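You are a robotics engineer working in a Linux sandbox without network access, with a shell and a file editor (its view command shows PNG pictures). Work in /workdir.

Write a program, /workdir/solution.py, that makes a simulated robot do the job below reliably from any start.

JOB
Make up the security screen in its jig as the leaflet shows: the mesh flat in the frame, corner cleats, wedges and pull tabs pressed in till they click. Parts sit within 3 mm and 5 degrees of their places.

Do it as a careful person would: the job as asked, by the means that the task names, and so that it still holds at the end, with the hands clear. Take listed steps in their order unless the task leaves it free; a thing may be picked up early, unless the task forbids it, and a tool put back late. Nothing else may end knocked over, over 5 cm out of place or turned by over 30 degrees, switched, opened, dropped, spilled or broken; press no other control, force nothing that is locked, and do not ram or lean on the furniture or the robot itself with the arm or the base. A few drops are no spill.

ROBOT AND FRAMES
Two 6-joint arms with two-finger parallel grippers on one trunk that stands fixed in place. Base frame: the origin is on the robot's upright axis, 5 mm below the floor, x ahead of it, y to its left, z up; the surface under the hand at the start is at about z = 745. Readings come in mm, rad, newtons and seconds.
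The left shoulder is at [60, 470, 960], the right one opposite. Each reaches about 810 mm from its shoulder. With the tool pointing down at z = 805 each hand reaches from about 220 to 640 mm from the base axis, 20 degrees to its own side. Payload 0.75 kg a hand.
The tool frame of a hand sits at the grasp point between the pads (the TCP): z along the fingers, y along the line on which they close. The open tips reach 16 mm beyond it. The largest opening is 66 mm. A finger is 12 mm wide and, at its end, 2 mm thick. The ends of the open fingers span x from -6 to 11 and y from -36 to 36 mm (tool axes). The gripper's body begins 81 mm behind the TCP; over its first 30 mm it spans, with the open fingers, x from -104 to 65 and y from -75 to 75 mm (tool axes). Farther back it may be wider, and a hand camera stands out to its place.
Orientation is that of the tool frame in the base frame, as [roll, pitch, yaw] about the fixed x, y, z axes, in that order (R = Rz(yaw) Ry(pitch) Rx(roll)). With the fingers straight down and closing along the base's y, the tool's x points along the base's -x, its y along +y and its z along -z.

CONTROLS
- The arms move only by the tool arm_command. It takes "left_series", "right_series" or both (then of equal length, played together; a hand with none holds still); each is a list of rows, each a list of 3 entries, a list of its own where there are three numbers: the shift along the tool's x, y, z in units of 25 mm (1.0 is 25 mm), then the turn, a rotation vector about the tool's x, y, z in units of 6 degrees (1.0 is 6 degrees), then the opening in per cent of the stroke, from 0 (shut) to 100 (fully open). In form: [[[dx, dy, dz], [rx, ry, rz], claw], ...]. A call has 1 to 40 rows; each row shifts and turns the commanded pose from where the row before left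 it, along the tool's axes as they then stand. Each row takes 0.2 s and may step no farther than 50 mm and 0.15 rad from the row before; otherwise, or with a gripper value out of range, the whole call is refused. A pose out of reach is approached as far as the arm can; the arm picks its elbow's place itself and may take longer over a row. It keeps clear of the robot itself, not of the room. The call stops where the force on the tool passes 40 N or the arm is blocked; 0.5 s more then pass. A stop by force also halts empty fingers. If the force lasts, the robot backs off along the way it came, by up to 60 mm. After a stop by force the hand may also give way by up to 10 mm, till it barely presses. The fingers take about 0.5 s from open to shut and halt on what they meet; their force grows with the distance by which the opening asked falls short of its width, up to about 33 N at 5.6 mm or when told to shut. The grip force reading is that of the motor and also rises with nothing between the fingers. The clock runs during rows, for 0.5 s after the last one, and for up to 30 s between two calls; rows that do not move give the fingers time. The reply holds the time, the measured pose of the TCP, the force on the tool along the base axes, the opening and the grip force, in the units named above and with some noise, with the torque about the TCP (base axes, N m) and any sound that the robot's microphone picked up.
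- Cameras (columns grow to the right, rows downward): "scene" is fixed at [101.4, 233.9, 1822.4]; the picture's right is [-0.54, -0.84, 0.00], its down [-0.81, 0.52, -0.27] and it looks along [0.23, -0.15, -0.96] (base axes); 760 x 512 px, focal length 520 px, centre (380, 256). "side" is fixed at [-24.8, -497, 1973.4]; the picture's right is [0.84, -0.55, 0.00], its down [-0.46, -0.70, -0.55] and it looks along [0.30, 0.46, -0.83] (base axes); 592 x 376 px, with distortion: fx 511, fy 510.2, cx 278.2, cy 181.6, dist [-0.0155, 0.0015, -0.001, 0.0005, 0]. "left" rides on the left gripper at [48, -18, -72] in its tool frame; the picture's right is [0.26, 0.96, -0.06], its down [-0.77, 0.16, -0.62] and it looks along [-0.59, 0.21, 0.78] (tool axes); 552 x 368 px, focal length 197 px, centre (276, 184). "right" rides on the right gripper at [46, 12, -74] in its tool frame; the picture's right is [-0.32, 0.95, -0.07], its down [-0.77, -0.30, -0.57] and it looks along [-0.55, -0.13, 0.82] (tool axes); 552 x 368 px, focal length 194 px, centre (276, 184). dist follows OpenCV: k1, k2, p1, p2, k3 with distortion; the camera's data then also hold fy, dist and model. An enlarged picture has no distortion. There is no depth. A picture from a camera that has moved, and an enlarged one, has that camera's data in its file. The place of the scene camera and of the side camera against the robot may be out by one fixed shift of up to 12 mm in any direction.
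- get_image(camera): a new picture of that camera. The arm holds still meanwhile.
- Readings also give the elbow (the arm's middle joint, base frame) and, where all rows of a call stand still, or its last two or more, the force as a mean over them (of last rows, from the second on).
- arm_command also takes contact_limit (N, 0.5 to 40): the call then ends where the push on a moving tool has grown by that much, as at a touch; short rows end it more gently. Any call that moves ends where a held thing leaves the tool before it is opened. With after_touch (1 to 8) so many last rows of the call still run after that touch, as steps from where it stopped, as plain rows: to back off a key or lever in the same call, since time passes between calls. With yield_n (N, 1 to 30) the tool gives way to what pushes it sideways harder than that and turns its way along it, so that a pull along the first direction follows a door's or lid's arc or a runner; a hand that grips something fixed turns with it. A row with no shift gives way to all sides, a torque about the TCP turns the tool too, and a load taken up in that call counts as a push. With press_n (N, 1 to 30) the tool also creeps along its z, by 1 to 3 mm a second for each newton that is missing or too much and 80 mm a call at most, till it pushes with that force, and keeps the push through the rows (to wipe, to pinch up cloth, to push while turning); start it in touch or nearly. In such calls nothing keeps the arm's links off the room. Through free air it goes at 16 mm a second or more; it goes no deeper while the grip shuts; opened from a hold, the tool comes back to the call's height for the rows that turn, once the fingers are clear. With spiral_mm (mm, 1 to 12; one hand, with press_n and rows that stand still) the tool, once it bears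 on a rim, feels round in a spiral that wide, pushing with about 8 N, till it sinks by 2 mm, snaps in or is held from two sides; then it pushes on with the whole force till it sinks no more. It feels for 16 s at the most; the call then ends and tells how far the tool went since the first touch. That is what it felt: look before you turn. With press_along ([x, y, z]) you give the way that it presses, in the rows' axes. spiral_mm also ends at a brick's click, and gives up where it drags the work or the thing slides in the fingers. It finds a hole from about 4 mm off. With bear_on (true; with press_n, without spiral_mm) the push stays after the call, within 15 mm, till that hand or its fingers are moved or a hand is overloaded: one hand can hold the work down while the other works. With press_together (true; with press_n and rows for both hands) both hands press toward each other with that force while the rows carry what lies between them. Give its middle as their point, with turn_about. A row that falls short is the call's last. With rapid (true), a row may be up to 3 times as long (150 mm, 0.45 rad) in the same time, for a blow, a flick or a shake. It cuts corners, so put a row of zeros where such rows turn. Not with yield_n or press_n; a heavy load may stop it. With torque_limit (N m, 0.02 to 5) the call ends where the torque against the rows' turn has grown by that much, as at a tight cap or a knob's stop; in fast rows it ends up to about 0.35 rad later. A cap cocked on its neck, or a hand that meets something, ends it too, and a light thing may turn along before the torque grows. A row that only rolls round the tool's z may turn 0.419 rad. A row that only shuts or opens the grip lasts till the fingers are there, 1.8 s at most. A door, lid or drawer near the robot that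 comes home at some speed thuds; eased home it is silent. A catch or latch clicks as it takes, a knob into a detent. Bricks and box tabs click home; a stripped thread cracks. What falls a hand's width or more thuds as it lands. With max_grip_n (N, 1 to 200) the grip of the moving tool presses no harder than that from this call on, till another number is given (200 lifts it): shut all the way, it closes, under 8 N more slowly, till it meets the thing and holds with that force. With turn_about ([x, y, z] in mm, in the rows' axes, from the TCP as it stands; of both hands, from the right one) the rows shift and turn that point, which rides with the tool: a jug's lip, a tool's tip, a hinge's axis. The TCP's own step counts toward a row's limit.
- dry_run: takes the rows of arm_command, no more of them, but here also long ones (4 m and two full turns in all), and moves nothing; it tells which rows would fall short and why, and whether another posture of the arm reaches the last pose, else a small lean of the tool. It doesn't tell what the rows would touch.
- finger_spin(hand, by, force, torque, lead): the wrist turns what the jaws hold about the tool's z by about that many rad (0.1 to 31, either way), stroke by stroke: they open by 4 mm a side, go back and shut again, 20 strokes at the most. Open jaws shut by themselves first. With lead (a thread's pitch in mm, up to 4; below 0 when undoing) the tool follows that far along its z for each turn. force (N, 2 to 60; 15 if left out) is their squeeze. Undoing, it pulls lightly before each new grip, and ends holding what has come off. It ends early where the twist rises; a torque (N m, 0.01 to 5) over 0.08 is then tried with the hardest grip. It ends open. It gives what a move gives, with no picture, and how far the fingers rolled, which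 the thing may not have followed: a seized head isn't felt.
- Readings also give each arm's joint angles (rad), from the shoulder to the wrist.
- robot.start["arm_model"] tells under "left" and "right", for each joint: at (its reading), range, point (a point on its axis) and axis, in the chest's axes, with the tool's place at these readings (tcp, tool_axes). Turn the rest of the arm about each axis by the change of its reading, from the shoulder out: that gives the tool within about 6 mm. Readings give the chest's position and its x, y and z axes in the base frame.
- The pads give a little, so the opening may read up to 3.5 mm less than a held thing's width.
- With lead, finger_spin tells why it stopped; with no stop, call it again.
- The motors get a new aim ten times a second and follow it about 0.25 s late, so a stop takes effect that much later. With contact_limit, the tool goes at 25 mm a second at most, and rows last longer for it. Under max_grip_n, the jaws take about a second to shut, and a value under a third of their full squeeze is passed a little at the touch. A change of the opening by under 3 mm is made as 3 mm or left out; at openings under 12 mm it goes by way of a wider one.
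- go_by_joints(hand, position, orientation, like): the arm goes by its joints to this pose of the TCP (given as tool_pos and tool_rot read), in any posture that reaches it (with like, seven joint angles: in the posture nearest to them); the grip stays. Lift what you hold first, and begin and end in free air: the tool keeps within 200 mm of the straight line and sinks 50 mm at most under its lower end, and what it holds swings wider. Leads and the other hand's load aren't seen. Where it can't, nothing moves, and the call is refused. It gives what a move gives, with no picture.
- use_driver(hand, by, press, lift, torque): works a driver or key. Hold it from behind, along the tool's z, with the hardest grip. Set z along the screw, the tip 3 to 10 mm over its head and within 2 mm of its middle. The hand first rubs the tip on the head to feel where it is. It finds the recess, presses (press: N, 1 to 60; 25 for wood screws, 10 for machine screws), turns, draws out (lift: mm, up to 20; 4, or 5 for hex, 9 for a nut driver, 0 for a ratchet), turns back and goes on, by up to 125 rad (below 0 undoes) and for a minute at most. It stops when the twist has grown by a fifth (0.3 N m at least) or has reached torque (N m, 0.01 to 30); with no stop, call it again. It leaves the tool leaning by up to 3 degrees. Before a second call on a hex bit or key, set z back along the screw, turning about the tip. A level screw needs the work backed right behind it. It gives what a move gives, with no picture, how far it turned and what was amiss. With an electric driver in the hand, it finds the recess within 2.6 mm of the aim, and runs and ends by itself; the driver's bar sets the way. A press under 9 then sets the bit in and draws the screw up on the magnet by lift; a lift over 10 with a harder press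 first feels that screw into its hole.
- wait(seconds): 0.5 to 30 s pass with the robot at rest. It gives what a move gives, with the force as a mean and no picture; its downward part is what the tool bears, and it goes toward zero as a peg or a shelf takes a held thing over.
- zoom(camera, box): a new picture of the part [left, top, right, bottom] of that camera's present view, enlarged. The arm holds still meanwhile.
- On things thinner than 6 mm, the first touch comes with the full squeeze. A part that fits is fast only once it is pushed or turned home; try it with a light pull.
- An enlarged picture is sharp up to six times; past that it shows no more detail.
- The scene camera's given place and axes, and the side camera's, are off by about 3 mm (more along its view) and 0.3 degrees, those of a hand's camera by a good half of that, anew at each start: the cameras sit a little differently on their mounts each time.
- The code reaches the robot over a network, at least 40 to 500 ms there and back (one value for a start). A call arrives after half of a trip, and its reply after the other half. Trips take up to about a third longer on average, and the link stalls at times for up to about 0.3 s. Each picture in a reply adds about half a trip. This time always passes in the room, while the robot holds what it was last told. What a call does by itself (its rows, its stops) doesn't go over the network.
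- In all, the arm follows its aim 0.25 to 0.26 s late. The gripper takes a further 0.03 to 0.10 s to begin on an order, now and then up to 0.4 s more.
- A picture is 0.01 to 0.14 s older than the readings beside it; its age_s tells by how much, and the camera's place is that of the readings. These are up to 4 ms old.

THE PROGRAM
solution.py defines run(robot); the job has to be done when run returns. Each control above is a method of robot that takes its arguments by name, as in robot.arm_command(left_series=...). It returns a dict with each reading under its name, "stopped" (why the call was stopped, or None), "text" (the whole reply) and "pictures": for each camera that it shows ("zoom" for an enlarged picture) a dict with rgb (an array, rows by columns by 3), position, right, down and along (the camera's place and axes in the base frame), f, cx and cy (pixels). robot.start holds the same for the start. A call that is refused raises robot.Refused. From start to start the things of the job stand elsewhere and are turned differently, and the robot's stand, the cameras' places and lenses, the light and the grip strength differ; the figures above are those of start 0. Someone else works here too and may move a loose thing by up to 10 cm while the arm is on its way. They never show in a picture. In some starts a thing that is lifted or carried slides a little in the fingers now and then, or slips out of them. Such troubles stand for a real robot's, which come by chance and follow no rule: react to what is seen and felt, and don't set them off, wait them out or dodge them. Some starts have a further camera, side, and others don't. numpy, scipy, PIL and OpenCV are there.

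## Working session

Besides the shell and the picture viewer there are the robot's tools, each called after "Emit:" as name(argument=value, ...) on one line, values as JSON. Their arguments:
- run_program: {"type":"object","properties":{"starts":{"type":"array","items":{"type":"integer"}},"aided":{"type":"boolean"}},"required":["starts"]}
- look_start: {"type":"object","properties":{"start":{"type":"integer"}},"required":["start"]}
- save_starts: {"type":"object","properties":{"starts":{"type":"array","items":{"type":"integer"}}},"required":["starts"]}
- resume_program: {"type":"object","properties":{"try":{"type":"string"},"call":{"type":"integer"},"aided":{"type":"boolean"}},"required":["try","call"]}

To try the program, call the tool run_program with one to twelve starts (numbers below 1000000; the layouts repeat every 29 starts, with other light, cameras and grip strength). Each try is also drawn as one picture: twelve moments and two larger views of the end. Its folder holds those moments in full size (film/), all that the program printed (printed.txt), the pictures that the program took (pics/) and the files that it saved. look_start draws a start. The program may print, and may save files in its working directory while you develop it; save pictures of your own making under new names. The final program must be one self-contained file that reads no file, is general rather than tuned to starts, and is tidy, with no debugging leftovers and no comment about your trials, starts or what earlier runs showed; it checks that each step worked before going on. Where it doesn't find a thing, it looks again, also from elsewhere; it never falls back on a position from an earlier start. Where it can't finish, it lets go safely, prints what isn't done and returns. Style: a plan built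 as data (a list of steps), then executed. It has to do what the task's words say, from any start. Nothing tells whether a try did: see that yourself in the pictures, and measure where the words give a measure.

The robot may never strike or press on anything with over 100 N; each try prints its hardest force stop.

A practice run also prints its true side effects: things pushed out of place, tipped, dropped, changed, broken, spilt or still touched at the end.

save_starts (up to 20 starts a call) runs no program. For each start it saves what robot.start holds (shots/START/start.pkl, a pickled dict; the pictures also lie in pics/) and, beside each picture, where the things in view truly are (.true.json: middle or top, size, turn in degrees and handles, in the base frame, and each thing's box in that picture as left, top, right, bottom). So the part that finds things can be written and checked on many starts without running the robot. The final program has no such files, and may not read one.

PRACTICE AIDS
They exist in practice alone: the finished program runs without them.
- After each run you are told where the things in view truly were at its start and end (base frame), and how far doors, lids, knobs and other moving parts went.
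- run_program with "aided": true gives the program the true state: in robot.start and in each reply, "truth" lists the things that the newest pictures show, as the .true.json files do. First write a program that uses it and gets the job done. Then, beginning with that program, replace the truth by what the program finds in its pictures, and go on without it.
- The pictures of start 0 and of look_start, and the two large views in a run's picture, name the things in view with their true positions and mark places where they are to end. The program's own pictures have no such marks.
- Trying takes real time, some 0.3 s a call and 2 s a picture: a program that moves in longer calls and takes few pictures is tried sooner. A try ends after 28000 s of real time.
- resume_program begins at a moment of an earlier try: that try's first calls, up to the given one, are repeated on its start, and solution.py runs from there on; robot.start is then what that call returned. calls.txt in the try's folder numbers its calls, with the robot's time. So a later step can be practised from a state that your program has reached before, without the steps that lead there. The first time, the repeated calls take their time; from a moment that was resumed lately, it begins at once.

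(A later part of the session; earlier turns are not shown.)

```bash
cd /workdir && cat src/g_plan.py
```

```text
# ---------------------------------------------------------------- choosing grips, ways and resting places

# pose: of the tool in the part's frame; opening: before the fingers shut; depth: of the fingertips below the top;
# dig: how much lower the hand is sent, so that a fingertip bears on what the part lies on;
# takes: the pose unrolled, and rolled only so far that both fingers still meet the part;
# steeper: how much steeper than usual the hand stays as it takes and lays the mesh, to keep clear of things behind it.
Grip = namedtuple('Grip', 'pose width opening depth cost dig takes steeper', defaults=(0.0, None, (0.0, 0.0)))
Hold = namedtuple('Hold', 'cost arm grip pose')
Move = namedtuple('Move', 'cost arm thing grip goal manner')
COST = operator.attrgetter('cost')
RELAY_COST = 2.0
BITE, STEEP, SLOPE, STEEPER = 14.0, 40 * DEG, 17 * DEG, np.array([0, 7, 14, 21]) * DEG
GAPES = (28.0, 23.0, 18.0, 13.0)
# Ways through the air, the plainest first: the height at the ends, and how far the arm is raised and folded midway.
ARCHES = ((55, 0, 0), (85, 0, 0), (55, 0.15, 0), (130, 0, 0), (55, 0, 0.25), (85, 0, 0.25), (130, 0, 0.25),
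          (85, 0.22, 0), (55, 0, 0.5), (85, 0, 0.5), (130, 0, 0.5), (85, 0.22, 0.25), (130, 0.3, 0),
          (130, 0.5, 0), (130, 0.7, 0))
WEDGE_SPOTS = {'long wedge': (0, 25, 55, 70, 90, 103.5), 'short wedge': (0, 12, 25, 45, 57)}  # The last is the end.
# To right a wedge: its roll as it lies and as it is let go, the tool's roll, and the grip's place, width, room and dig.
WEDGE_ROLLS = ((49, 0, 35, (-1.6, 3.0), 16, 11, 3.4), (90, 58, 0, (-3.5, 11.3), 8, 7, 1.0), (180, 130, 0, (0, 8.3), 6, 7, 1.0))


def both_ways(*values):
    return (0, *(way * value for value in values for way in SIDES))


def pinches(spots, width, depth, rolls=(0,), yaw=0.0, leans=both_ways(10, 20, 28, 35, 41, 46, 50), room=11.0,
            spare=0.0, dig=0.0):
    """Grips across a part; a spot is the point between the fingertips, at their least height, with its cost."""
    grips, mild = [], rolls[0] + np.clip(np.subtract(rolls, rolls[0]), -15, 15)
    turns = np.array([[turn(yaw * Z) @ turn(roll * DEG * X) for roll in angles] for angles in (rolls, mild)])
    for (*spot, cost), lean, flip in itertools.product(spots, leans, (0, np.pi)):
        poses = shift(spot) @ turns @ turn(lean * DEG * Y) @ turn(flip * Z) @ DOWN @ shift(-TIP)
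        poses[..., 2, 3] += np.maximum(width / 2 * np.abs(turns[..., 2, 1]), spare) + 5 * np.sin(abs(lean) * DEG)
        camera_low = max(0, -poses[0, 0, 2, 0])
        cost += (lean / 45) ** 2 + 2 * camera_low ** 2
        grips += [Grip(pose, width, width + room, depth, cost + abs(roll) / 6, dig, (poses[0, 0], take))
                  for pose, take, roll in zip(*poses, rolls)]
    return grips


def spots_along(offsets, y, z, lever):
    return [(way * x, y, z, (x / lever) ** 2) for x in offsets for way in SIDES[:1 + bool(x)]]


def near_an_end(grips, half):
    """Makes those grips on a wedge dearer in which the hand's camera does not see an end from close by."""
    ends = [max(apply(inv(grip.pose), [(half, 0, 15), (-half, 0, 15)]).tolist()) - HAND_CAMERA for grip in grips]
    return [grip._replace(cost=grip.cost + 1.5 * (np.arctan2(x, z) > 2 * DEG)) for grip, (x, _, z) in zip(grips, ends)]


@functools.lru_cache(maxsize=None)
def upright_grips(name, scale):
    """The grips on a part that stands as it does in the screen."""
    if 'bar' in name:
        offsets = scale * np.array((0, 20, 38, 52, 64, 75) if 'long' in name else (0, 14, 30, 46))
        grips = pinches(spots_along(offsets, BAR_WIDTH / 2 * scale, 2.0, 42), BAR_WIDTH * scale, 12 * scale,
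                        (*both_ways(6, 11, 15), -20, -25, -31))
        return [grip._replace(cost=grip.cost + 45 * grip.pose[2, 1] ** 4) for grip in grips]
    rolls = both_ways(7, 14)
    if 'wedge' in name:
        *offsets, half = scale * np.array(WEDGE_SPOTS[name])
        grips = pinches(spots_along(offsets, 0, 6.8 * scale, 70), 16 * scale, 8 * scale, both_ways(7, 14, 20, 25), spare=2.0)
        return near_an_end([grip._replace(cost=grip.cost + 45 * grip.pose[2, 1] ** 2) for grip in grips], half)
    if name == 'cleat':
        spots = [(x * scale, 7.75 * scale, 7.6 * scale, ((x - 22) / 25) ** 2) for x in (25, 33, 41)]
        return [grip for legs, yaw in ((spots, 0), ([(y, x, z, cost) for x, y, z, cost in spots], np.pi / 2))
                for grip in pinches(legs, 15 * scale, 8 * scale, rolls, yaw, spare=2.0)]
    return [grip for width, yaw, cost in ((7, 0, 0), (26, np.pi / 2, 0.3))
            for grip in pinches([(0, 0, 16 * scale, cost)], width * scale, 13 * scale, rolls, yaw)]


def toppled_grips(kind, pose, scale):
    """For a tab or wedge on its side: the face it lies on, grips to carry it, grips to roll it on, and how far to."""
    roll = np.arctan2(pose[2, 1], pose[2, 2]) / DEG
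    if kind.name == 'tab':
        faces = (90, 0)
        sets = [pinches([(0, -aside * scale, 1.5, 0)], 26 * scale, 13 * scale, yaw=np.pi / 2, leans=leans, room=14)
                for aside, leans in ((9.0, (0, -15, -30)), (6.5, (-33, -38, -42, -46)))]
    else:
        *faces, tilt, place, width, room, dig = min(WEDGE_ROLLS, key=lambda row: abs(row[0] - roll))
        *offsets, half = scale * np.array(WEDGE_SPOTS[kind.name])
        spots = spots_along(offsets, *np.multiply(place, scale), 70 if width > 8 else 35)
        sets = [pinches(spots, width * scale, 18 - place[1], [angle], room=room, dig=dig) for angle in (0, tilt)]
        sets = [near_an_end(grips, half) if tilt else grips for grips in sets]
    before, after = rolled(*faces)
    frame = inv(lying(kind.shape, before, 0, 0, 0, 0))
    sets = [[grip._replace(pose=frame @ grip.pose, takes=frame @ grip.takes) for grip in grips] for grips in sets]
    return before, *sets, after


def wide_grips(kind, pose):
    """For a part that lies awry: how to lay it down, and roomy grips from above at several depths."""
    roll = np.arctan2(pose[2, 1], pose[2, 2]) / DEG
    before, face = rolled(roll, roll - np.clip(roll, -33, 33) * (kind.tint != DIM))
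    frame = lying(kind.shape, before, 0, 0, 0, 0)
    x, y, z = apply(frame, kind.shape.corners).max(0)
    offsets, width, yaw = ([0], 2 * x, np.pi / 2) if kind.name == 'tab' else (x * np.array((0, 0.25, 0.5, 0.75)), 2 * y, 0)
    spots = [(*spot, cost + spot[2] / 4) for height in (1, 4.5, 8) for *spot, cost in spots_along(offsets, 0, height, 50)]
    return face, [grip._replace(pose=inv(frame) @ grip.pose, cost=grip.cost + 30 / room, dig=-1.5)
                  for room in (24, 13) for grip in pinches(spots, width, z, (0, 12, -12), yaw, room=room)]


def top_spots(kind):
    """Where the fingertips may press on a part, with the costs."""
    x, y, z = kind.shape.high
    if kind.name == 'cleat':
        return [(x * a, y * b, z, 0) for a, b in ((0.18, 0.18), (0.6, 0.16), (0.16, 0.6))]
    if kind.name == 'mesh':
        return [(a, b, z, (a * a + b * b) / 50 ** 2) for a in (0, 25, -25, 50, -50) for b in (0, 20, -20)]
    offsets = [0] if kind.name == 'tab' else x * np.array((0, 0.35, 0.7))
    rims = [(a, y * share, z, cost + 3) for a, _, _, cost in spots_along(offsets, 0, z, 70) for share in (0.1, 0.85)]
    return spots_along(offsets, kind.shape.middle[1], z, 70) + rims * ('bar' in kind.name)


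def touches(spots, opening=0.0):
    """Ways to set the lowest corners of the fingertips down on the spots; shut fingers may also lean sideways."""
    grips = [grip for yaw in range(0, 180, 20) for grip in pinches(spots, 0.0, 0.0, yaw=yaw * DEG, room=opening)]
    grips += [grip._replace(cost=grip.cost - 3.5) for yaw in range(0, 360, 15) if not opening
              for grip in pinches(spots, 0.0, 0.0, (30, 37, 44, 50), yaw * DEG, [0], 0.0)]
    return [grip._replace(pose=shift(5 * np.sign(grip.pose[2, 0].round(3)) * grip.pose[:3, 0] * (1, 1, 0)) @ grip.pose,
                          dig=2.5) for grip in grips]


@functools.lru_cache(maxsize=None)
def sheet_grips(shape):
    """Grips on the faces of the mesh, best where it juts out farthest from its rest; over a cleat it's let go higher."""
    (x, y, z), grips = shape.high, []
    shares, swings = both_ways(0.4, 0.62, 0.8), both_ways(18, 28, 36, 43, 50)
    spots = [(x, y * share, 180, 0) for share in shares] + [(x * share, y, 270, 3) for share in shares]
    for (*spot, inward, cost), swing, flip, way in itertools.product(spots, swings, SIDES, (0, np.pi)):
        pose = (turn(way * Z) @ shift(*spot, z / 2) @ turn((inward + swing) * DEG * Z) @ turn(np.pi / 2 * Y)
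                @ turn(flip * np.pi / 2 * Z) @ shift(BITE * Z - TIP))
        cost += (inv(pose)[0, 3] / 60) ** 2 + (swing / 70) ** 2
        if (np.abs(apply(pose, TIP)[:2]) < (x - 7, y - 7)).all():
            grips += [Grip(pose, z, GAPES[0] + 16, 0.0, cost - dig / 9, dig) for dig in (0, -4.5, -9)]
    return grips


def sheet_path(body, grip, in_frame):
    """Tool poses from outside a lying sheet's edge to where the lower finger has tilted the sheet into the grip.

    The gripper is too broad to lie level this near the table, so it starts steeply and flattens as the edge rises.
    """
    flat = body.pose @ grip.pose
    edge, way = apply(flat, TIP - BITE * Z), unit(flat[:3, 2] * (1, 1, 0))
    beyond, axis = (corners_of(body) - edge) @ way, np.cross(Z, way)
    steeper = grip.steeper[in_frame]
    lever, lift, slope, slant = ((beyond.max(), 13 - grip.dig, SLOPE + steeper, 0.0) if in_frame
                                 else (beyond.mean() + 45, 0.0, SLOPE, steeper))
    path = [shift((1 - share) * lift * Z) @ turn(share * slope * axis, edge + lever * way)
            @ turn(((1 - share) * (STEEP + steeper / 2) + share * slant) * axis, edge)
            @ shift((gape - grip.width) / 2 * Z) @ flat for share, gape in zip(np.linspace(0, 1, len(GAPES)), GAPES)]
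    return [shift(-28 * way) @ path[0], *path]


def strain(arm, poses):
    """How awkward these tool poses are for the arm; infinite out of its reach, or with the gripper on the table."""
    joints = arm.calibration.joints(poses)
    room = np.ones((*joints.shape[:-1], 7))
    room[..., :6] = np.minimum(joints - JOINT_LOW, JOINT_HIGH - joints) / (0.4, 0.17, 0.45, 1.4, 0.25, 0.6)
    room[..., 6] = (poses[..., 2, :3] @ GRIPPER.corners.T).min(-1) + poses[..., 2, 3] > TABLE_HEIGHT + 6
    near = (room > 0.1).all(-1) & (poses[..., 0, 3] < 420)
    if near.any():
        room[near, 6] = (plinth_room(arm.side, joints[near]) - 3) / 20
    room = np.clip(room, 0.1, 1)
    return np.where((room > 0.1).all(-1), ((1 - room) ** 2 * (0.8 + 0.4 / room)).sum(-1), np.inf)


def hand_fits(pose, opening, obstacles):
    """Whether the gripper keeps clear of the obstacles, and the fingers can shut without meeting one."""
    return (gap(Body(GRIPPER, pose), obstacles, 8.0) > 6.0
            and gap(Body(jaws_shape(round(opening)), pose), obstacles, 8.0) > -1.0)


def alike(kind, pose):
    """The poses that look the same as this one."""
    return [pose, pose @ HALF_TURN][:1 + kind.symmetric]


def cheapest(options):
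    return min(filter(None, options), key=COST, default=None)


def wary(grips, shunned):
    """Makes those grips dearer that are like the ones that have given trouble."""
    return [grip._replace(cost=grip.cost + sum(stride(grip.pose, bad) < 90 for bad in shunned)) for grip in grips]


def as_taken(grip):
    return grip._replace(pose=grip.takes[-1])


def holds(arms, poses, grips, obstacles, room=1.0):
    """Yields the ways to hold a thing that has one of the poses, best first, with this much more opening."""
    found, table = [], np.array([grip.pose for grip in grips])
    for arm, pose in itertools.product(arms, poses) if grips else ():
        found += [Hold(cost + grip.cost, arm, grip, pose) for cost, grip in zip(strain(arm, pose @ table), grips)]
    for hold in sorted(found, key=COST)[:400]:
        if hold.cost < np.inf and hand_fits(hold.pose @ hold.grip.pose, hold.grip.opening + room, obstacles):
            yield hold


def direct(bench, arm, thing, grips, seat):
    """The best move with which the arm takes the thing straight to its seat.

    A part turns flat to the pads anyway, so it is taken square if that can be done, and only tilted at its seat.
    """
    obstacles = bench.bodies(thing)
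    costs = strain(arm, thing.pose @ np.vstack([grip.takes for grip in grips])).reshape(-1, 2) / 2 + (0, 0.7)
    grips = [grip._replace(cost=grip.cost + pair.min(), takes=[grip.takes[pair.argmin()]])
             for grip, pair in zip(grips, costs) if pair.min() < np.inf]
    return next((Move(cost, arm, thing, as_taken(grip), goal, 'seat')
                 for cost, _, grip, goal in holds([arm], alike(thing.kind, seat), grips, obstacles, -4.0)
                 if hand_fits(thing.pose @ as_taken(grip).pose, grip.opening + 1, obstacles)), None)


def relay(bench, arms, thing, grips, face, later, manner='relay'):
    """The best move that lays the thing down on the face, such that one of the later holds can take it there."""
    obstacles = bench.bodies(thing)
    first = list(itertools.islice(holds(arms, [thing.pose], grips, obstacles), 240))
    first = first[:20] + first[20::5]
    places, crowding = bench.free_places(thing, face) if first and later else ([], [])
    if not len(places):
        return None
    costs = [np.array([hold.cost + strain(hold.arm, places @ hold.grip.pose) / 2 for hold in group])
             for group in (first, later)]
    if manner == 'tumble':
        costs[0] += [strain(hold.arm, places @ shift((0, 42, 20) @ face[:3, :3]) @ hold.grip.pose) / 2 for hold in first]
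    bounds, best = crowding + costs[0].min(0) + costs[1].min(0), None

    def fitting(group, column, place):
        order = [k for k in np.argsort(column)[:8] if column[k] < np.inf]
        return next(((column[k], group[k]) for k in order
                     if hand_fits(place @ group[k].grip.pose, group[k].grip.opening + 3, obstacles)), (np.inf, None))

    for k in np.argsort(bounds)[:600]:
        if bounds[k] + RELAY_COST + 0.2 > (best.cost if best else 1e9):
            break
        (cost, hold), (more, _) = (fitting(group, table[:, k], places[k]) for group, table in zip((first, later), costs))
        cost += more + crowding[k] + RELAY_COST
        if cost < (best.cost if best else np.inf):
            best = Move(cost, hold.arm, thing, hold.grip, places[k], manner)
    return best


def put_aside(bench, move):
    """A move that ends this one by laying its thing down wherever that is easy."""
    _, arm, thing, grip, *_ = move
    face = min(thing.kind.faces, key=lambda face: np.linalg.norm((face - arm.pose @ arm.load_in_tool)[2, :3]))
    places, crowding = bench.free_places(thing, face)
    costs = crowding + strain(arm, places @ inv(arm.load_in_tool)) if len(places) else []
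    for k in np.argsort(costs)[:300]:
        if costs[k] < np.inf and hand_fits(places[k] @ inv(arm.load_in_tool), grip.opening, bench.bodies(thing)):
            return move._replace(goal=places[k])
    raise Trouble(f'there is no room for the {thing.kind.name}')


def haul(bench, arms, thing, grips, onward=0.0):
    """The best move that drags the thing by its top to where it is easier to take, at this cost from there on."""
    def awkwardness(pose):
        later = next(holds([hold.arm], [pose], grips[::3], obstacles, 5.0), None)
        return later.cost if later else 15 + abs(np.linalg.norm((pose[:3, 3] - SHOULDERS[hold.arm.side])[:2]) - 450) / 30

    obstacles, shape, spots, frame = bench.bodies(thing), thing.kind.shape, top_spots(thing.kind), np.eye(4)
    if thing.pose[2, 2] < 0.95:
        spots, frame = [(*thing.middle[:2], corners_of(thing.body)[:, 2].max() - 1.5, 0)], inv(thing.pose)
    tops = [grip._replace(pose=frame @ grip.pose) for grip in touches(spots)]
    hold = next(holds(arms, [thing.pose], tops, obstacles), None)
    if not hold:
        return None
    fixed = bench.bodies(*(other for other in bench.things if not other.seated and other.kind.name not in UNDRAWN))
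    moves, present, margin = [], awkwardness(thing.pose), min(bench.from_edge(thing.middle), 50)
    for angle in range(0, 360, 30):
        way, cost = turn(angle * DEG * Z)[:3, 0], hold.cost + 2 * RELAY_COST + onward
        for length in range(15, 100, 15):
            goal = shift(length * way) @ thing.pose
            if (gap(Body(shape, shift(3 * Z) @ goal), fixed) < 2 or bench.from_edge(thing.middle + length * way) < margin
                    or strain(hold.arm, goal @ hold.grip.pose) == np.inf or not hand_fits(goal @ hold.grip.pose, 0, fixed)):
                break
            cost += 0.1 + 4 * (gap(Body(shape, shift(3 * Z) @ goal), obstacles) < 2)
            then = awkwardness(goal) if length % 30 == 0 else np.inf
            if then < present - 0.5:
                moves.append(Move(cost + then, hold.arm, thing, hold.grip, goal, 'haul'))
    return cheapest(moves)


def clearing(bench, arms, shape, seat):
    """A move that draws the mesh back on its rest, if it juts out over the way into this seat."""
    for mesh in bench.loose('mesh'):
        if min(gap(Body(shape, shift(height * Z) @ seat), [mesh.body]) for height in (0, 8)) < 7:
            hold = next(holds(arms, [mesh.pose], touches(top_spots(mesh.kind)[:1], 45), bench.bodies(mesh)), None)
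            away = shift(16 * unit((mesh.pose - seat)[:3, 3] * (1, 1, 0)))
            return hold and Move(hold.cost, hold.arm, mesh, hold.grip, away @ mesh.pose, 'haul')
    return None


def part_move(bench, arms, things, seat, shunned):
    """The best move that takes one of the things to the seat, or nearer to that; None if there is none."""
    def options(thing):
        """Yields the thing's moves, the more roundabout ones later."""
        if thing.pose[2, 2] > 0.85 or kind.tint != DIM:
            yield cheapest(direct(bench, arm, thing, grips, seat) for arm in arms)
            yield relay(bench, arms, thing, takes, np.eye(4), seating)
            yield haul(bench, arms, thing, takes, seating[0].cost) if thing.pose[2, 2] > 0.95 else rescue(thing)
            return
        thing.pose = max(alike(kind, thing.pose), key=lambda pose: pose[2, 1])
        face, carrying, rolling, next_face = toppled_grips(kind, thing.pose, bench.scale)
        last_roll = rolling and next_face[2, 2] > 0.9
        at_once = last_roll and kind.name != 'tab'
        yield cheapest(direct(bench, arm, thing, wary(rolling, shunned), seat) for arm in arms if at_once)
        yield relay(bench, arms, thing, wary(rolling, shunned), next_face,
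                    *((seating, 'relay') if last_roll else (rolling_on(next_face), 'tumble')))
        worthwhile = not moves or kind.name == 'tab' and not thing.handled
        yield worthwhile and relay(bench, arms, thing, wary(carrying, shunned), face, rolling_on(face))

    def rolling_on(pose):
        """The holds that roll a thing on after it has been let go in this pose and has sunk onto a face."""
        face, _, rolling, _ = toppled_grips(kind, pose, bench.scale)
        return [Hold(grip.cost + RELAY_COST, arm, grip._replace(pose=inv(pose) @ face @ grip.pose), None)
                for arm in arms for grip in rolling]

    def rescue(thing):
        face, wide = wide_grips(kind, thing.pose)
        again = [Hold(grip.cost, arm, grip, None) for arm in arms for grip in sorted(wide, key=COST)[:2]]
        return relay(bench, arms, thing, wary(wide, shunned), face, again, 'rescue')

    kind, moves = things[0].kind, []
    urgent = (cheapest(rescue(thing) for thing in things if thing.unclear)
              or len(shunned) < 3 and clearing(bench, arms, kind.shape, seat))
    if urgent:
        return urgent
    grips = wary(upright_grips(kind.name, bench.scale), shunned)
    seating = list(itertools.islice(holds(arms, alike(kind, seat), grips, bench.bodies(*things), -4.0), 120))
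    if not seating:
        return None
    takes = list(map(as_taken, grips))
    seating = [hold._replace(grip=as_taken(hold.grip)) for hold in seating[:20] + seating[20::5]]
    for detours, found in enumerate(zip(*map(options, things)), 1):
        moves += filter(None, found)
        if moves and cheapest(moves).cost < seating[0].cost + detours * (RELAY_COST + 0.8):
            break
    return (cheapest(moves) or cheapest(map(rescue, things))
            or cheapest(haul(bench, arms, thing, wide_grips(kind, thing.pose)[1]) for thing in things))


def sheet_move(bench, arms, things, seat, shunned):
    """The best move that takes the mesh to its seat; None if there is none."""
    def approach(arm, grip, body, in_frame):
        """The cost, extra steepness and last pose of the best path to where the sheet lies."""
        paths = np.array([sheet_path(body, grip._replace(steeper=(extra, extra)), in_frame) for extra in STEEPER])
        costs = strain(arm, paths.reshape(-1, 4, 4)).reshape(len(paths), -1).max(1) + STEEPER / (18 * DEG)
        opening = GAPES[0] if in_frame else grip.opening
        return next(((costs[k], STEEPER[k], paths[k, -1]) for k in np.argsort(costs) if costs[k] < np.inf
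                     and all(hand_fits(pose, opening, bench.bodies(thing)) for pose in paths[k])), None)

    (thing,), best = things, None
    for grip, arm in itertools.product(sorted(wary(sheet_grips(thing.kind.shape), shunned), key=COST), arms):
        taking = (not best or grip.cost < best.cost) and approach(arm, grip, thing.body, False)
        for goal in alike(thing.kind, seat) if taking else ():
            laying = approach(arm, grip, Body(thing.kind.shape, goal), True)
            if laying:
                costs, steeper, ends = map(np.array, zip(taking, laying))
                sway = np.linalg.norm((arm.calibration.tool(arm.joints_for(ends).mean(0)) - ends.mean(0))[2, :3])
                cost = grip.cost + costs.sum() + 20 * sway ** 2
                best = cheapest([best, Move(cost, arm, thing, grip._replace(steeper=tuple(steeper)), goal, 'spread')])
    return best


def attitude(move):
    """The goal of the load, tilted as little as the arm's reach asks for, given how it now sits in the fingers."""
    _, arm, thing, grip, goal, _ = move
    tip, corners = apply(goal @ inv(arm.load_in_tool), TIP), apply(goal, thing.kind.shape.corners)
    tip[2] = corners[:, 2].min()
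    angles, axes = both_ways(0.4, 1.2, 2.9, 5, 7.5, 10, 13, 16, 20, 24, 28, 33), DEG * turn(heading(goal) * Z)[:3, :2]
    tilts = np.array([turn(axes @ pair, tip) for pair in itertools.product(angles, angles)])
    tilts = tilts[strain(arm, tilts @ goal @ inv(arm.load_in_tool)) < min(strain(arm, goal @ grip.pose), 2.5) + 2]
    if not len(tilts):
        raise Trouble(f'the arm cannot get the {thing.kind.name} there as it is held')
    tilt = min(tilts, key=lambda tilt: np.ptp((apply(tilt, corners) - corners)[:, 2]))
    return shift((corners - apply(tilt, corners))[:, 2].max() * Z) @ tilt @ goal


def viewpoint(arm, point, height):
    """A tool pose this high above the point from which the hand's camera sees it."""
    x, y = (point - SHOULDERS[arm.side])[:2]
    out = np.clip(np.hypot(x, y) + 20, 250, 600)
    return (shift(*SHOULDERS[arm.side][:2], point[2] + height) @ turn(np.arctan2(y, x) * Z) @ shift(out * X)
            @ turn(-max(out - 520, 0) / 400 * Y) @ DOWN)


def route(arm, goal, obstacles):
    """The lowest way through the air to above the goal, as legs for the arm."""
    carried = [Body(GRIPPER, np.eye(4)), Body(finger_shape(round(max(arm.width, arm.opening))), np.eye(4))]
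    carried += [Body(arm.load.kind.shape, arm.load_in_tool)] if arm.load else []

    def lowest(pose):
        return min(apply(pose, corners_of(body))[:, 2].min() for body in carried) - TABLE_HEIGHT

    def room(pose):
        return min(lowest(pose) - 15, *(gap(Body(shape, pose @ place), obstacles) for shape, place in carried))

    trials = []
    for rank, (height, hump, fold) in enumerate(ARCHES):
        up, over = (arm.joints_for(shift(max(height - lowest(pose), 0) * Z) @ pose) for pose in (arm.pose, goal))
        middle = np.clip((up + over) / 2 + (0, -0.6 * fold - hump, fold, 0, -0.4 * fold, 0), JOINT_LOW, JOINT_HIGH)
        samples = np.vstack([np.linspace(up, middle, 8), np.linspace(middle, over, 8)[1:]])
        least = min(plinth_room(arm.side, samples).min() + 10, *(room(arm.calibration.tool(joints)) for joints in samples))
        trials.append((min(least, 15) - 0.4 * rank, up, middle, over))
        if least > 15:
            break
    _, up, middle, over = max(trials, key=lambda trial: trial[0])
    return [(up, Arm.BRISK), (middle, Arm.FAST), (over, Arm.FAST)]
```

```bash
cd /workdir && cat src/d_bench.py
```

```text
# ---------------------------------------------------------------- what lies on the bench

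# faces: the ways a part can lie, the usual ones first; tint: the weights of log colour that make it stand out.
Kind = namedtuple('Kind', 'name shape outline count symmetric tint faces rare_faces')
YELLOWISH, GREENISH, LIGHT, DIM = (1.0, 0.3, -0.9), (-1.3, 1.4, -0.25), (0.3, 0.3, 0.3), (-0.35, -0.2, -0.05)
TABLE_HEIGHT = 742.0
CERTAIN, SURE, LIKELY = 1.3, 1.05, 0.75
UNDRAWN = {'board': 1.0, 'mesh': 0.62}  # These don't look like their drawings, so their likeness is taken for granted.
HALF_TURN = turn(np.pi * Z)


def rolled(*angles):
    return [turn(angle * DEG * X) for angle in angles]


def trapezium(length, width, mitre=0.0):
    x, y = length / 2, width / 2
    return np.array([(-x, -y), (x, -y), (x - mitre, y), (mitre - x, y), (-x, -y)])


def part_kinds(scale):
    """The kinds of loose things, the large ones first."""
    angle = np.array([(-24, -24), (24, -24), (24, -9), (-9, -9), (-9, 24), (-24, 24), (-24, -24)])
    flat, toppled, anyhow = (rolled(0), []), (rolled(0), rolled(180, 90, -90)), (rolled(0, 49, 90, 180), [])
    rows = (('board', board_solids(), trapezium(140, 156), 1, True, YELLOWISH, *flat),
            ('mesh', mesh_solids(), trapezium(178, 118), 1, True, DIM, *flat),
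            ('long bar', bar_solids(FRAME_LONG, False), trapezium(239, 36, 36), 2, False, GREENISH, *toppled),
            ('short bar', bar_solids(FRAME_SHORT, True), trapezium(179, 36, 36), 2, False, GREENISH, *toppled),
            ('long wedge', wedge_solids(103.5, 92), trapezium(207, 16), 2, True, DIM, *anyhow),
            ('short wedge', wedge_solids(57, 56.4), trapezium(114, 16), 2, True, DIM, *anyhow),
            ('cleat', cleat_solids(), angle, 4, False, LIGHT, *toppled),
            ('tab', tab_solids(), trapezium(28, 28), 2, True, DIM, rolled(90, 0), []))
    return {name: Kind(name, Shape(solids, scale), outline * scale, *rest) for name, solids, outline, *rest in rows}


class Thing:
    """A loose thing, with the covariance of its pose about its middle and how well its model fitted the picture."""

    def __init__(self, kind, pose, doubt, merit=SURE):
        self.kind, self.pose, self.doubt, self.merit = kind, pose, doubt, merit
        self.clicked = self.seated = self.unclear = self.handled = False

    @property
    def body(self):
        return Body(self.kind.shape, self.pose)

    @property
    def middle(self):
        return apply(self.pose, self.kind.shape.middle)


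def corners_of(body):
    return apply(body.pose, body.shape.corners)


def lying(shape, face, x, y, yaw, floor):
    """The pose of a shape that lies on the given face, with its middle above (x, y)."""
    pose = turn(yaw * Z) @ face @ shift(-shape.middle)
    return shift(x, y, floor - apply(pose, shape.corners)[:, 2].min()) @ pose


class Plan:
    """A picture as seen from straight above, for finding outlines."""
    STEP, CORNER, SIZE = 2.5, np.array([100.0, -800.0]), (340, 640)
    PLACES = np.moveaxis(np.indices(SIZE), 0, -1) * STEP + CORNER

    def __init__(self, view, beyond_table):
        self.view, self.height = view, TABLE_HEIGHT + 10
        pixels = view.project(np.dstack([self.PLACES, np.full(self.SIZE, self.height)]))[0]
        tones = cv2.GaussianBlur(np.log(sample(view.rgb, pixels) + 20), (0, 0), 0.9)
        reach = np.min([np.linalg.norm(self.PLACES - point[:2], axis=2) for point in SHOULDERS.values()], 0)
        self.shown = view.shows(pixels) & ~beyond_table
        self.free = self.shown & (reach < 780) & (np.abs(self.PLACES - (600, 30)) < (405, 660)).all(2)
        self.contrast = cv2.morphologyEx(tones, cv2.MORPH_GRADIENT, np.ones((3, 3))).max(2)
        self.even = self.free & (self.contrast < 0.12)
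        self.cast = np.median(tones[self.even], axis=0) if self.even.any() else np.zeros(3, np.float32)
        self.tones, self.ground = tones - self.cast, np.full(self.SIZE, -0.08, np.float32)
        self.change, self.changed = np.zeros(self.SIZE, np.float32), np.zeros(self.SIZE, bool)
        self.murky = np.zeros(self.SIZE, bool)  # Where dark parts show only as a change.

    @classmethod
    def cells(cls, points):
        return np.round((points[..., :2] - cls.CORNER) / cls.STEP).astype(np.int32)

    @classmethod
    def area(cls, points):
        """The cells within the hull of the points."""
        mask = np.zeros(cls.SIZE, np.uint8)
        return cv2.fillConvexPoly(mask, cv2.convexHull(cls.cells(points)[:, ::-1]), 1).astype(bool)

    @classmethod
    def read(cls, grid, points):
        return grid[tuple(np.moveaxis(np.clip(cls.cells(points), 0, np.subtract(cls.SIZE, 1)), -1, 0))]

    def lifted(self, place, height):
        """Where a thing that shows at this place of the plan really is, if it is that high."""
        eye = self.view.pose[:3, 3]
        return eye[:2] + (place - eye[:2]) * (eye[2] - height) / (eye[2] - self.height)

    def beyond_table(self):
        """The cells outside the hull of the even patches that have the table's colour."""
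        count, labels = cv2.connectedComponents(cv2.erode(np.uint8(self.even), np.ones((7, 7))))
        grey = [k for k in range(1, count) if np.ptp(np.median(self.tones[labels == k], axis=0)) < 0.18]
        return self.free & ~self.area(self.PLACES[cv2.dilate(np.uint8(np.isin(labels, grey)), np.ones((11, 11))) > 0])

    def compare(self, earlier):
        """Marks the cells around which things look otherwise than in an earlier plan."""
        change = self.tones - earlier.tones
        change -= np.median(change[self.free], axis=0)
        self.change = np.abs(change - cv2.blur(np.clip(change, -0.05, 0.05), (61, 61))).mean(2)
        self.changed = cv2.blur(np.float32(self.change > 0.08), (11, 11)) > 0.1

    def cover(self, body, but=False):
        """Rules out what the body hides."""
        eye, corners = self.view.pose[:3, 3], corners_of(body)
        stretch = (eye[2] - self.height) / np.maximum(eye[2] - corners[:, 2:], 20)
        self.free &= ~self.area(eye + (corners - eye) * stretch) | but

    def note(self, thing):
        """Takes in a known thing.  Wedges lie on the board, and a dropped part may lie on the mesh or the frame."""
        if thing.kind.name == 'board':
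            self.ground[self.area(corners_of(thing.body))] = -0.4
        elif thing.merit >= SURE or thing.seated:
            self.cover(thing.body, self.changed & (thing.seated or thing.kind.name == 'mesh'))

    def outlines(self, corners, tint, count, yaws, where=True, rims=False):
        """The best (score, place, yaw) at which a line through the corners shows, with the tint to its left.

        With rims, the tint may also be in the line alone.
        """
        slope = np.array(np.gradient(np.maximum(self.tones @ np.float32(tint), self.ground)))
        slope = np.where(self.murky & (tint == DIM), np.gradient(np.maximum(self.change, 0.05)), slope)
        slope *= self.shown / np.sqrt((slope ** 2).sum(0) + 0.02 ** 2)
        radius = np.linalg.norm(corners, axis=1).max()
        rim = int(radius / self.STEP) + 3
        slope = np.pad(slope, ((0, 0), (rim, rim), (rim, rim)))
        best, angles = np.zeros(self.SIZE, np.float32), np.zeros(self.SIZE)
        for yaw in np.arange(*yaws, 3.5 / radius):
            turned, sides = np.asarray(corners) @ turn(yaw * Z)[:2, :2].T, []
            for a, b in zip(turned, turned[1:]):
                inward = np.float32(unit(b - a)[::-1] * (-1, 1))
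                field = inward[0] * slope[0] + inward[1] * slope[1]
                if rims:
                    field = np.maximum(field, -0.8 * np.roll(field, -np.round(1.6 * inward).astype(int), (0, 1)))
                points = np.linspace(a, b, 4 + int(np.linalg.norm(b - a) / 22))[1:-1] - inward
                cells = np.round(points / self.STEP).astype(int) + rim
                sides.append(sum(field[i:i + self.SIZE[0], j:j + self.SIZE[1]] for i, j in cells) / len(cells))
            score = 0.6 * sum(sides) / len(sides) + 0.4 * np.minimum.reduce(sides)
            angles[score > best] = yaw
            best = np.maximum(best, score)
        best, found = (best + 0.2 * self.changed) * self.free * where, []
        for _ in range(count):
            cell = np.unravel_index(best.argmax(), self.SIZE)
            found.append((best[cell], self.PLACES[cell], angles[cell]))
            best[np.linalg.norm(self.PLACES - self.PLACES[cell], axis=2) < 15] = 0
        return found


def overlap(*things):
    """The share of the smaller of two things' footprints that lies within the other."""
    first, second = (Plan.area(corners_of(thing.body)) for thing in things)
    return (first & second).sum() / max(min(first.sum(), second.sum()), 1)


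class Bench:
    """The jig and the things around it, as the scene camera shows them."""

    def __init__(self, robot):
        self.robot = robot
        self.things, self.lost, self.vain_searches = [], [], Counter()
        self.fixtures = {f'trunk {k}': Body(Shape([solid]), np.eye(4)) for k, solid in enumerate(trunk_solids())}
        self.overview = self.latest = self.earlier = self.scale = self.kinds = self.footprints = None
        self.beyond_table = np.zeros(Plan.SIZE, bool)

    @property
    def jig(self):
        return self.fixtures['jig'].pose

    def bodies(self, *but):
        return [*self.fixtures.values(), *(thing.body for thing in self.things if thing not in but)]

    def of_kind(self, name):
        return [thing for thing in self.things if thing.kind.name == name]

    def loose(self, name):
        return [thing for thing in self.of_kind(name) if not thing.seated]

    def on_jig(self, point):
        return (np.abs(apply(inv(self.jig), point)) < self.fixtures['jig'].shape.high)[:2].all()

    def from_edge(self, point):
        """How far the point is from the edge of the table."""
        return Plan.STEP * Plan.read(cv2.distanceTransform(np.uint8(~self.beyond_table), cv2.DIST_L2, 3), point)

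    def in_board(self, kind, pose):
        """Whether this is the pose of a wedge that stands in a groove of the board."""
        places = [inv(board.pose) @ pose for board in self.of_kind('board') if 'wedge' in kind.name]
        return any(place[2, 2] > 0.97 and abs(wrap(4 * heading(place))) < 4 * 8 * DEG
                   and np.abs(place[:2, 3]).max() < 80 * self.scale for place in places)

    def lose(self, thing):
        self.things.remove(thing)
        self.lost.append(thing)

    def times_lost(self, thing):
        return sum(other.kind is thing.kind and np.linalg.norm(other.middle - thing.middle) < 10 for other in self.lost)

    def prepared(self, view, kind, point):
        return view.woven(point) if kind.name == 'mesh' else view

    def look(self):
        self.overview = View(self.robot.get_image(camera='scene')['pictures']['scene'])
        return Plan(self.overview, self.beyond_table)

    def close_up(self, point, radius):
        view = self.overview
        pixel, depth = view.project(point)
        half = view.size * np.clip(view.focal * (radius + 15) / depth / view.size[1], 1 / 12, 1 / 2)
        pixel = np.clip(pixel, half, view.size - half)
        box = np.clip(np.r_[pixel - half, pixel + half], 0, np.tile(view.size, 2))
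        return View(self.robot.zoom(camera='scene', box=box.tolist())['pictures']['zoom'])

    def find_jig(self):
        """Finds the jig, whose apparent size gives the size of all parts, and the leaflet behind it."""
        plan, trials = self.look(), []
        for scale in (0.94, 0.98, 1.02, 1.06):
            trials.append((*plan.outlines(trapezium(280, 220) * scale, YELLOWISH, 1, (0, np.pi))[0], scale))
        _, place, yaw, scale = max(trials, key=lambda trial: trial[0])
        pose = shift(*place, TABLE_HEIGHT + PLATE * scale) @ turn((yaw - np.pi) * Z)
        view = self.close_up(pose[:3, 3], 185)
        eye = view.pose[:3, 3]
        for size in (5.0, 1.0):
            ray = np.r_[unit(pose[:3, 3] - eye), 0, 0, 0] * 5 * size
            doubt = doubt_of(size, (0.02, 0.02, 0.3 * size)) + np.outer(ray, ray)
            found = match([(view, [])], [Body(Shape(jig_solids(), scale), pose)], pose[:3, 3], doubt)
            pose = found.motion @ pose
            ratio = (eye[2] - TABLE_HEIGHT) / (eye[2] - pose[2, 3] + PLATE * scale)
            pose[:3, 3], scale = eye + ratio * (pose[:3, 3] - eye), scale * ratio
        if found.share < 0.35:
            raise Trouble('the jig is not to be seen')
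        self.scale, self.kinds, self.beyond_table = scale, part_kinds(scale), plan.beyond_table()
        self.fixtures['jig'] = Body(Shape(jig_solids(), scale), pose)

        behind = (plan.PLACES - pose[:2, 3]) @ pose[:2, :2]
        where = (np.abs(behind[..., 0]) < 250) & (behind[..., 1] > 110) & (behind[..., 1] < 330)
        lower_edge = [(x, 0) for x in (-215, -100, 0, 100, 215)]
        score, place, yaw = plan.outlines(lower_edge, LIGHT, 1, (-120 * DEG, -60 * DEG), where)[0]
        if score > 0.2:
            self.fixtures['leaflet'] = Body(Shape(leaflet_solids()), shift(*place, TABLE_HEIGHT) @ turn(yaw * Z))

    def floor_under(self, points, *but):
        return heights_under(points, self.bodies(*but), TABLE_HEIGHT)

    def free_places(self, thing, face):
        """Poses in which the thing could lie firmly on the table or on the work, and how awkward they are."""
        shape, jig = thing.kind.shape, self.fixtures['jig']
        worktop, work, heights = Plan.area(self.footprints), Plan.area(corners_of(jig)), np.full(Plan.SIZE, TABLE_HEIGHT)
        heights[work] = self.floor_under(Plan.PLACES[work], thing)
        for body in self.bodies(thing, *(other for other in self.things if other.seated)):
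            if body is not jig:
                heights[Plan.area(corners_of(body))] = np.inf
        explained = cv2.dilate(np.uint8(work | Plan.area(corners_of(thing.body))), np.ones((13, 13)))
        strange = cv2.dilate(np.uint8(self.latest.contrast > 0.2) * (1 - explained), np.ones((7, 7)))
        points = shape.points[np.argsort(shape.rank)[:60]]
        spread = apply(lying(shape, face, 0, 0, 0, 0), points)[:, :2]
        ends = np.c_[spread > 0.4 * spread.max(0), spread < 0.4 * spread.min(0)]
        found = []
        for level in (0, PLATE, PLATE + STOP_HEIGHT, PLATE + BAR_HEIGHT):
            floor = TABLE_HEIGHT + level * self.scale
            room = cv2.distanceTransform(np.uint8(heights < floor + 1), cv2.DIST_L2, 3) * Plan.STEP * worktop
            middles = Plan.PLACES[::6, ::6][((room > 10) & (work | (level == 0)))[::6, ::6]]
            poses = np.array([lying(shape, face, 0, 0, yaw * DEG, floor) for yaw in range(0, 360, 10)])
            poses = (np.array([shift(x, y, 0) for x, y in middles]).reshape(-1, 1, 4, 4) @ poses).reshape(-1, 4, 4)
            outline = points @ poses[:, :2, :3].transpose(0, 2, 1) + poses[:, None, :2, 3]
            least, borne = Plan.read(room, outline).min(1), Plan.read(heights, outline) > floor - 1
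            hidden = (level > 0) * (0.5 + 9 * thing.unclear) + 3 * (level > PLATE + STOP_HEIGHT and thing.kind.tint == DIM)
            costs = (np.linalg.norm(poses[:, :2, 3] - self.jig[:2, 3], axis=1) / 1500 + hidden
                     + 2 * np.maximum(1 - least / 40, 0) ** 2 + 0.8 * (1 - borne.mean(1))
                     + 6 * Plan.read(strange, outline).any(1))
            firm = (least > 8) & (borne @ ends).all(1)
            found.append((poses[firm], costs[firm]))
        return (np.concatenate(column) for column in zip(*found))

    def support(self, kind, face, place, yaw):
        """The height of what a thing at this place would lie on, and whether it would lie level."""
        shape = kind.shape
        if kind.name == 'board':
            return TABLE_HEIGHT, True
        if kind.name == 'mesh':
            return TABLE_HEIGHT + REST_HEIGHT, True
        pose = lying(shape, face, *place, yaw, TABLE_HEIGHT)
        if self.in_board(kind, pose):
            return TABLE_HEIGHT + BOARD_FLOOR * self.scale, True
        low, floor, high = np.percentile(self.floor_under(apply(pose, shape.points[shape.rank < 0.1])), (20, 75, 92))
        return floor, high - low < 1

    def examine(self, plan, kind, place, yaw, faces):
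        """Takes a closer look at an outline; gives the thing in the pose that fits best."""
        shape, trials, sight, view = kind.shape, [], None, None
        for face in faces:
            floor, level = self.support(kind, face, place, yaw)
            lean = 1.0 if level else 4.0
            x, y = plan.lifted(place, floor + 0.7 * np.ptp(apply(face, shape.corners)[:, 2]))
            if not view:
                sight = self.close_up([x, y, floor], shape.radius) if plan.view is self.overview else plan.view
                view = self.prepared(sight, kind, [x, y, floor])
                view.glaring = kind.tint == GREENISH and plan.read(plan.tones, place).mean() > -0.1
            ways = 4 if shape.radius < 45 or kind.name == 'board' else 2
            for way in range(ways // 2 if kind.symmetric and abs(face[2, 2]) > 0.99 else ways):
                pose = lying(shape, face, x, y, yaw + way * 2 * np.pi / ways, floor)
                axes = turn(heading(pose) * Z)
                roll = 4.0 if kind.name == 'tab' else 0.5 * lean ** 2
                slack = 9.0 if kind.name in UNDRAWN else 4.0
                doubt = doubt_of((slack, slack, 0.2 * lean ** 2), (roll, 0.1 * lean ** 2, 220 / shape.radius), axes)
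                found = match([(view, self.bodies())], [Body(shape, pose)], apply(pose, shape.middle), doubt)
                doubt = doubt_of((1.5 * lean, 1.5 * lean, lean), (2 * roll + 2, lean, 50 / shape.radius), axes)
                thing = Thing(kind, found.motion @ pose, doubt)
                like = UNDRAWN.get(kind.name) or likeness(sight, thing.body, self.bodies(), TABLE_HEIGHT, plan.cast)
                thing.merit = min(like + found.share, 5 * like) * ~Plan.read(self.beyond_table, thing.middle)
                thing.unclear = kind.tint == DIM and (not level or self.on_jig(thing.middle))
                trials.append((like + found.share / 2 + 0.02 * (face is kind.faces[0]), thing))
            if level and floor > TABLE_HEIGHT + 1 and trials[0][1].merit > SURE:
                break
        return max(trials, key=lambda trial: trial[0])[1]

    def missing(self, kind):
        return len(self.of_kind(kind.name)) < kind.count

    def candidates(self, plan, kind, where):
        """Adds the missing things of this kind that the plan shows beyond doubt; gives the doubtful ones."""
        for thing in self.things:
            plan.note(thing)
        doubtful, yaws = [], (0, np.pi * (2 - kind.symmetric))
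        for score, place, yaw in plan.outlines(kind.outline, kind.tint, 12, yaws, where, kind.name not in UNDRAWN):
            if score > 0.4 and self.missing(kind) and plan.read(plan.free, place):
                thing = self.examine(plan, kind, place, yaw, kind.faces)
                if thing.merit < LIKELY and score > 0.7 and kind.rare_faces:
                    thing = self.examine(plan, kind, place, yaw, kind.faces + kind.rare_faces)
                telling = np.clip(score - 0.78, 0, 0.17) * (thing.unclear and plan.read(plan.murky, place))
                thing.merit += min(score, 1) - 0.8 + 5 * telling - 0.1 * self.times_lost(thing)
                if thing.merit >= (SURE if kind.name in UNDRAWN else CERTAIN):
                    self.things.append(thing)
                    plan.note(thing)
                elif thing.merit > LIKELY - 0.1 * self.vain_searches[kind.name]:
                    doubtful.append(thing)
        return doubtful

    def fill_in(self, doubtful):
        """Takes the best of the doubtful things for those that are missing, unless another part lies there."""
        for thing in sorted(doubtful, key=lambda thing: -thing.merit):
            rivals = [other for other in self.things if not (other.seated or {thing.kind.name, other.kind.name} & {*UNDRAWN})]
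            if self.missing(thing.kind) and all(overlap(thing, other) < 0.4 for other in rivals):
                self.things.append(thing)

    def find(self, plan, wanted, elsewhere=False):
        """Looks for the wanted kind all over the plan, and for other missing things in the given cells."""
        doubtful = [thing for thing in self.loose(wanted) if thing.merit < SURE]
        self.things = [thing for thing in self.things if thing not in doubtful]
        for kind in self.kinds.values():
            where = kind.name == wanted or elsewhere
            found = self.candidates(plan, kind, where) if self.missing(kind) and np.any(where) else []
            if kind.name in UNDRAWN:
                self.fill_in(found)
            else:
                doubtful += found
        self.fill_in(doubtful)

    def mesh_on_frame(self, margin=0.0):
        """The pose of the mesh against the frame, taken to lie half sunk into its recess; None if it isn't there."""
        shape, pose = self.kinds['mesh'].shape, self.jig @ shift((BAR_LEDGE + BAR_HEIGHT) / 2 * self.scale * Z)
        view = self.close_up(pose[:3, 3], shape.radius + margin)
        pose, share = match_weave(view, Body(shape, pose))
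        frame = [thing.body for thing in self.things if thing.seated]
        if share < 0.33 or not frame:
            return None
        sights = [(view, [Body(shape, pose), self.fixtures['jig']])]
        return inv(match(sights, frame, self.jig[:3, 3], doubt_of((1.5, 1.5, 0.01), (0.01, 0.01, 0.5))).motion) @ pose

    def survey(self, wanted, anew):
        """Looks for the wanted kind, and for other things where something has changed since the last look anew.

        Things on the jig are left as they are known, as the hands have seen them better.
        """
        def holds_good(thing):
            moved = plan.changed[Plan.area(corners_of(thing.body))].mean() > 0.1
            return self.on_jig(thing.middle) or not moved and (thing.merit >= SURE or thing.kind.name != wanted)

        plan, work = self.look(), Plan.area(corners_of(self.fixtures['jig']))
        plan.compare(self.latest or plan)
        self.things, self.latest = list(filter(holds_good, self.things)), plan
        plan.compare(self.earlier or plan)
        plan.murky = work & (not anew)
        boards = set(self.of_kind('board'))
        if 'leaflet' in self.fixtures:
            plan.cover(self.fixtures['leaflet'])
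        if wanted == 'mesh' and not self.of_kind('mesh'):
            pose = self.mesh_on_frame()
            self.things += [Thing(self.kinds['mesh'], pose, doubt_of(2, 1))] * (pose is not None)
        self.find(plan, wanted, not self.earlier or plan.changed)
        for board in set(self.of_kind('board')) - boards:
            self.things.remove(board)
            self.things.append(self.examine(plan, board.kind, board.middle[:2], heading(board.pose), rolled(0)))
        if anew or not self.earlier:
            self.earlier = plan
        for mesh in self.of_kind('mesh'):
            under = shift(*mesh.middle[:2], TABLE_HEIGHT) @ turn(heading(mesh.pose) * Z)
            self.fixtures.setdefault('rest', Body(Shape(rest_solids()), under))
        if self.footprints is None:
            self.footprints = np.vstack([corners_of(self.fixtures['jig']), *(corners_of(t.body) for t in self.things)])
```

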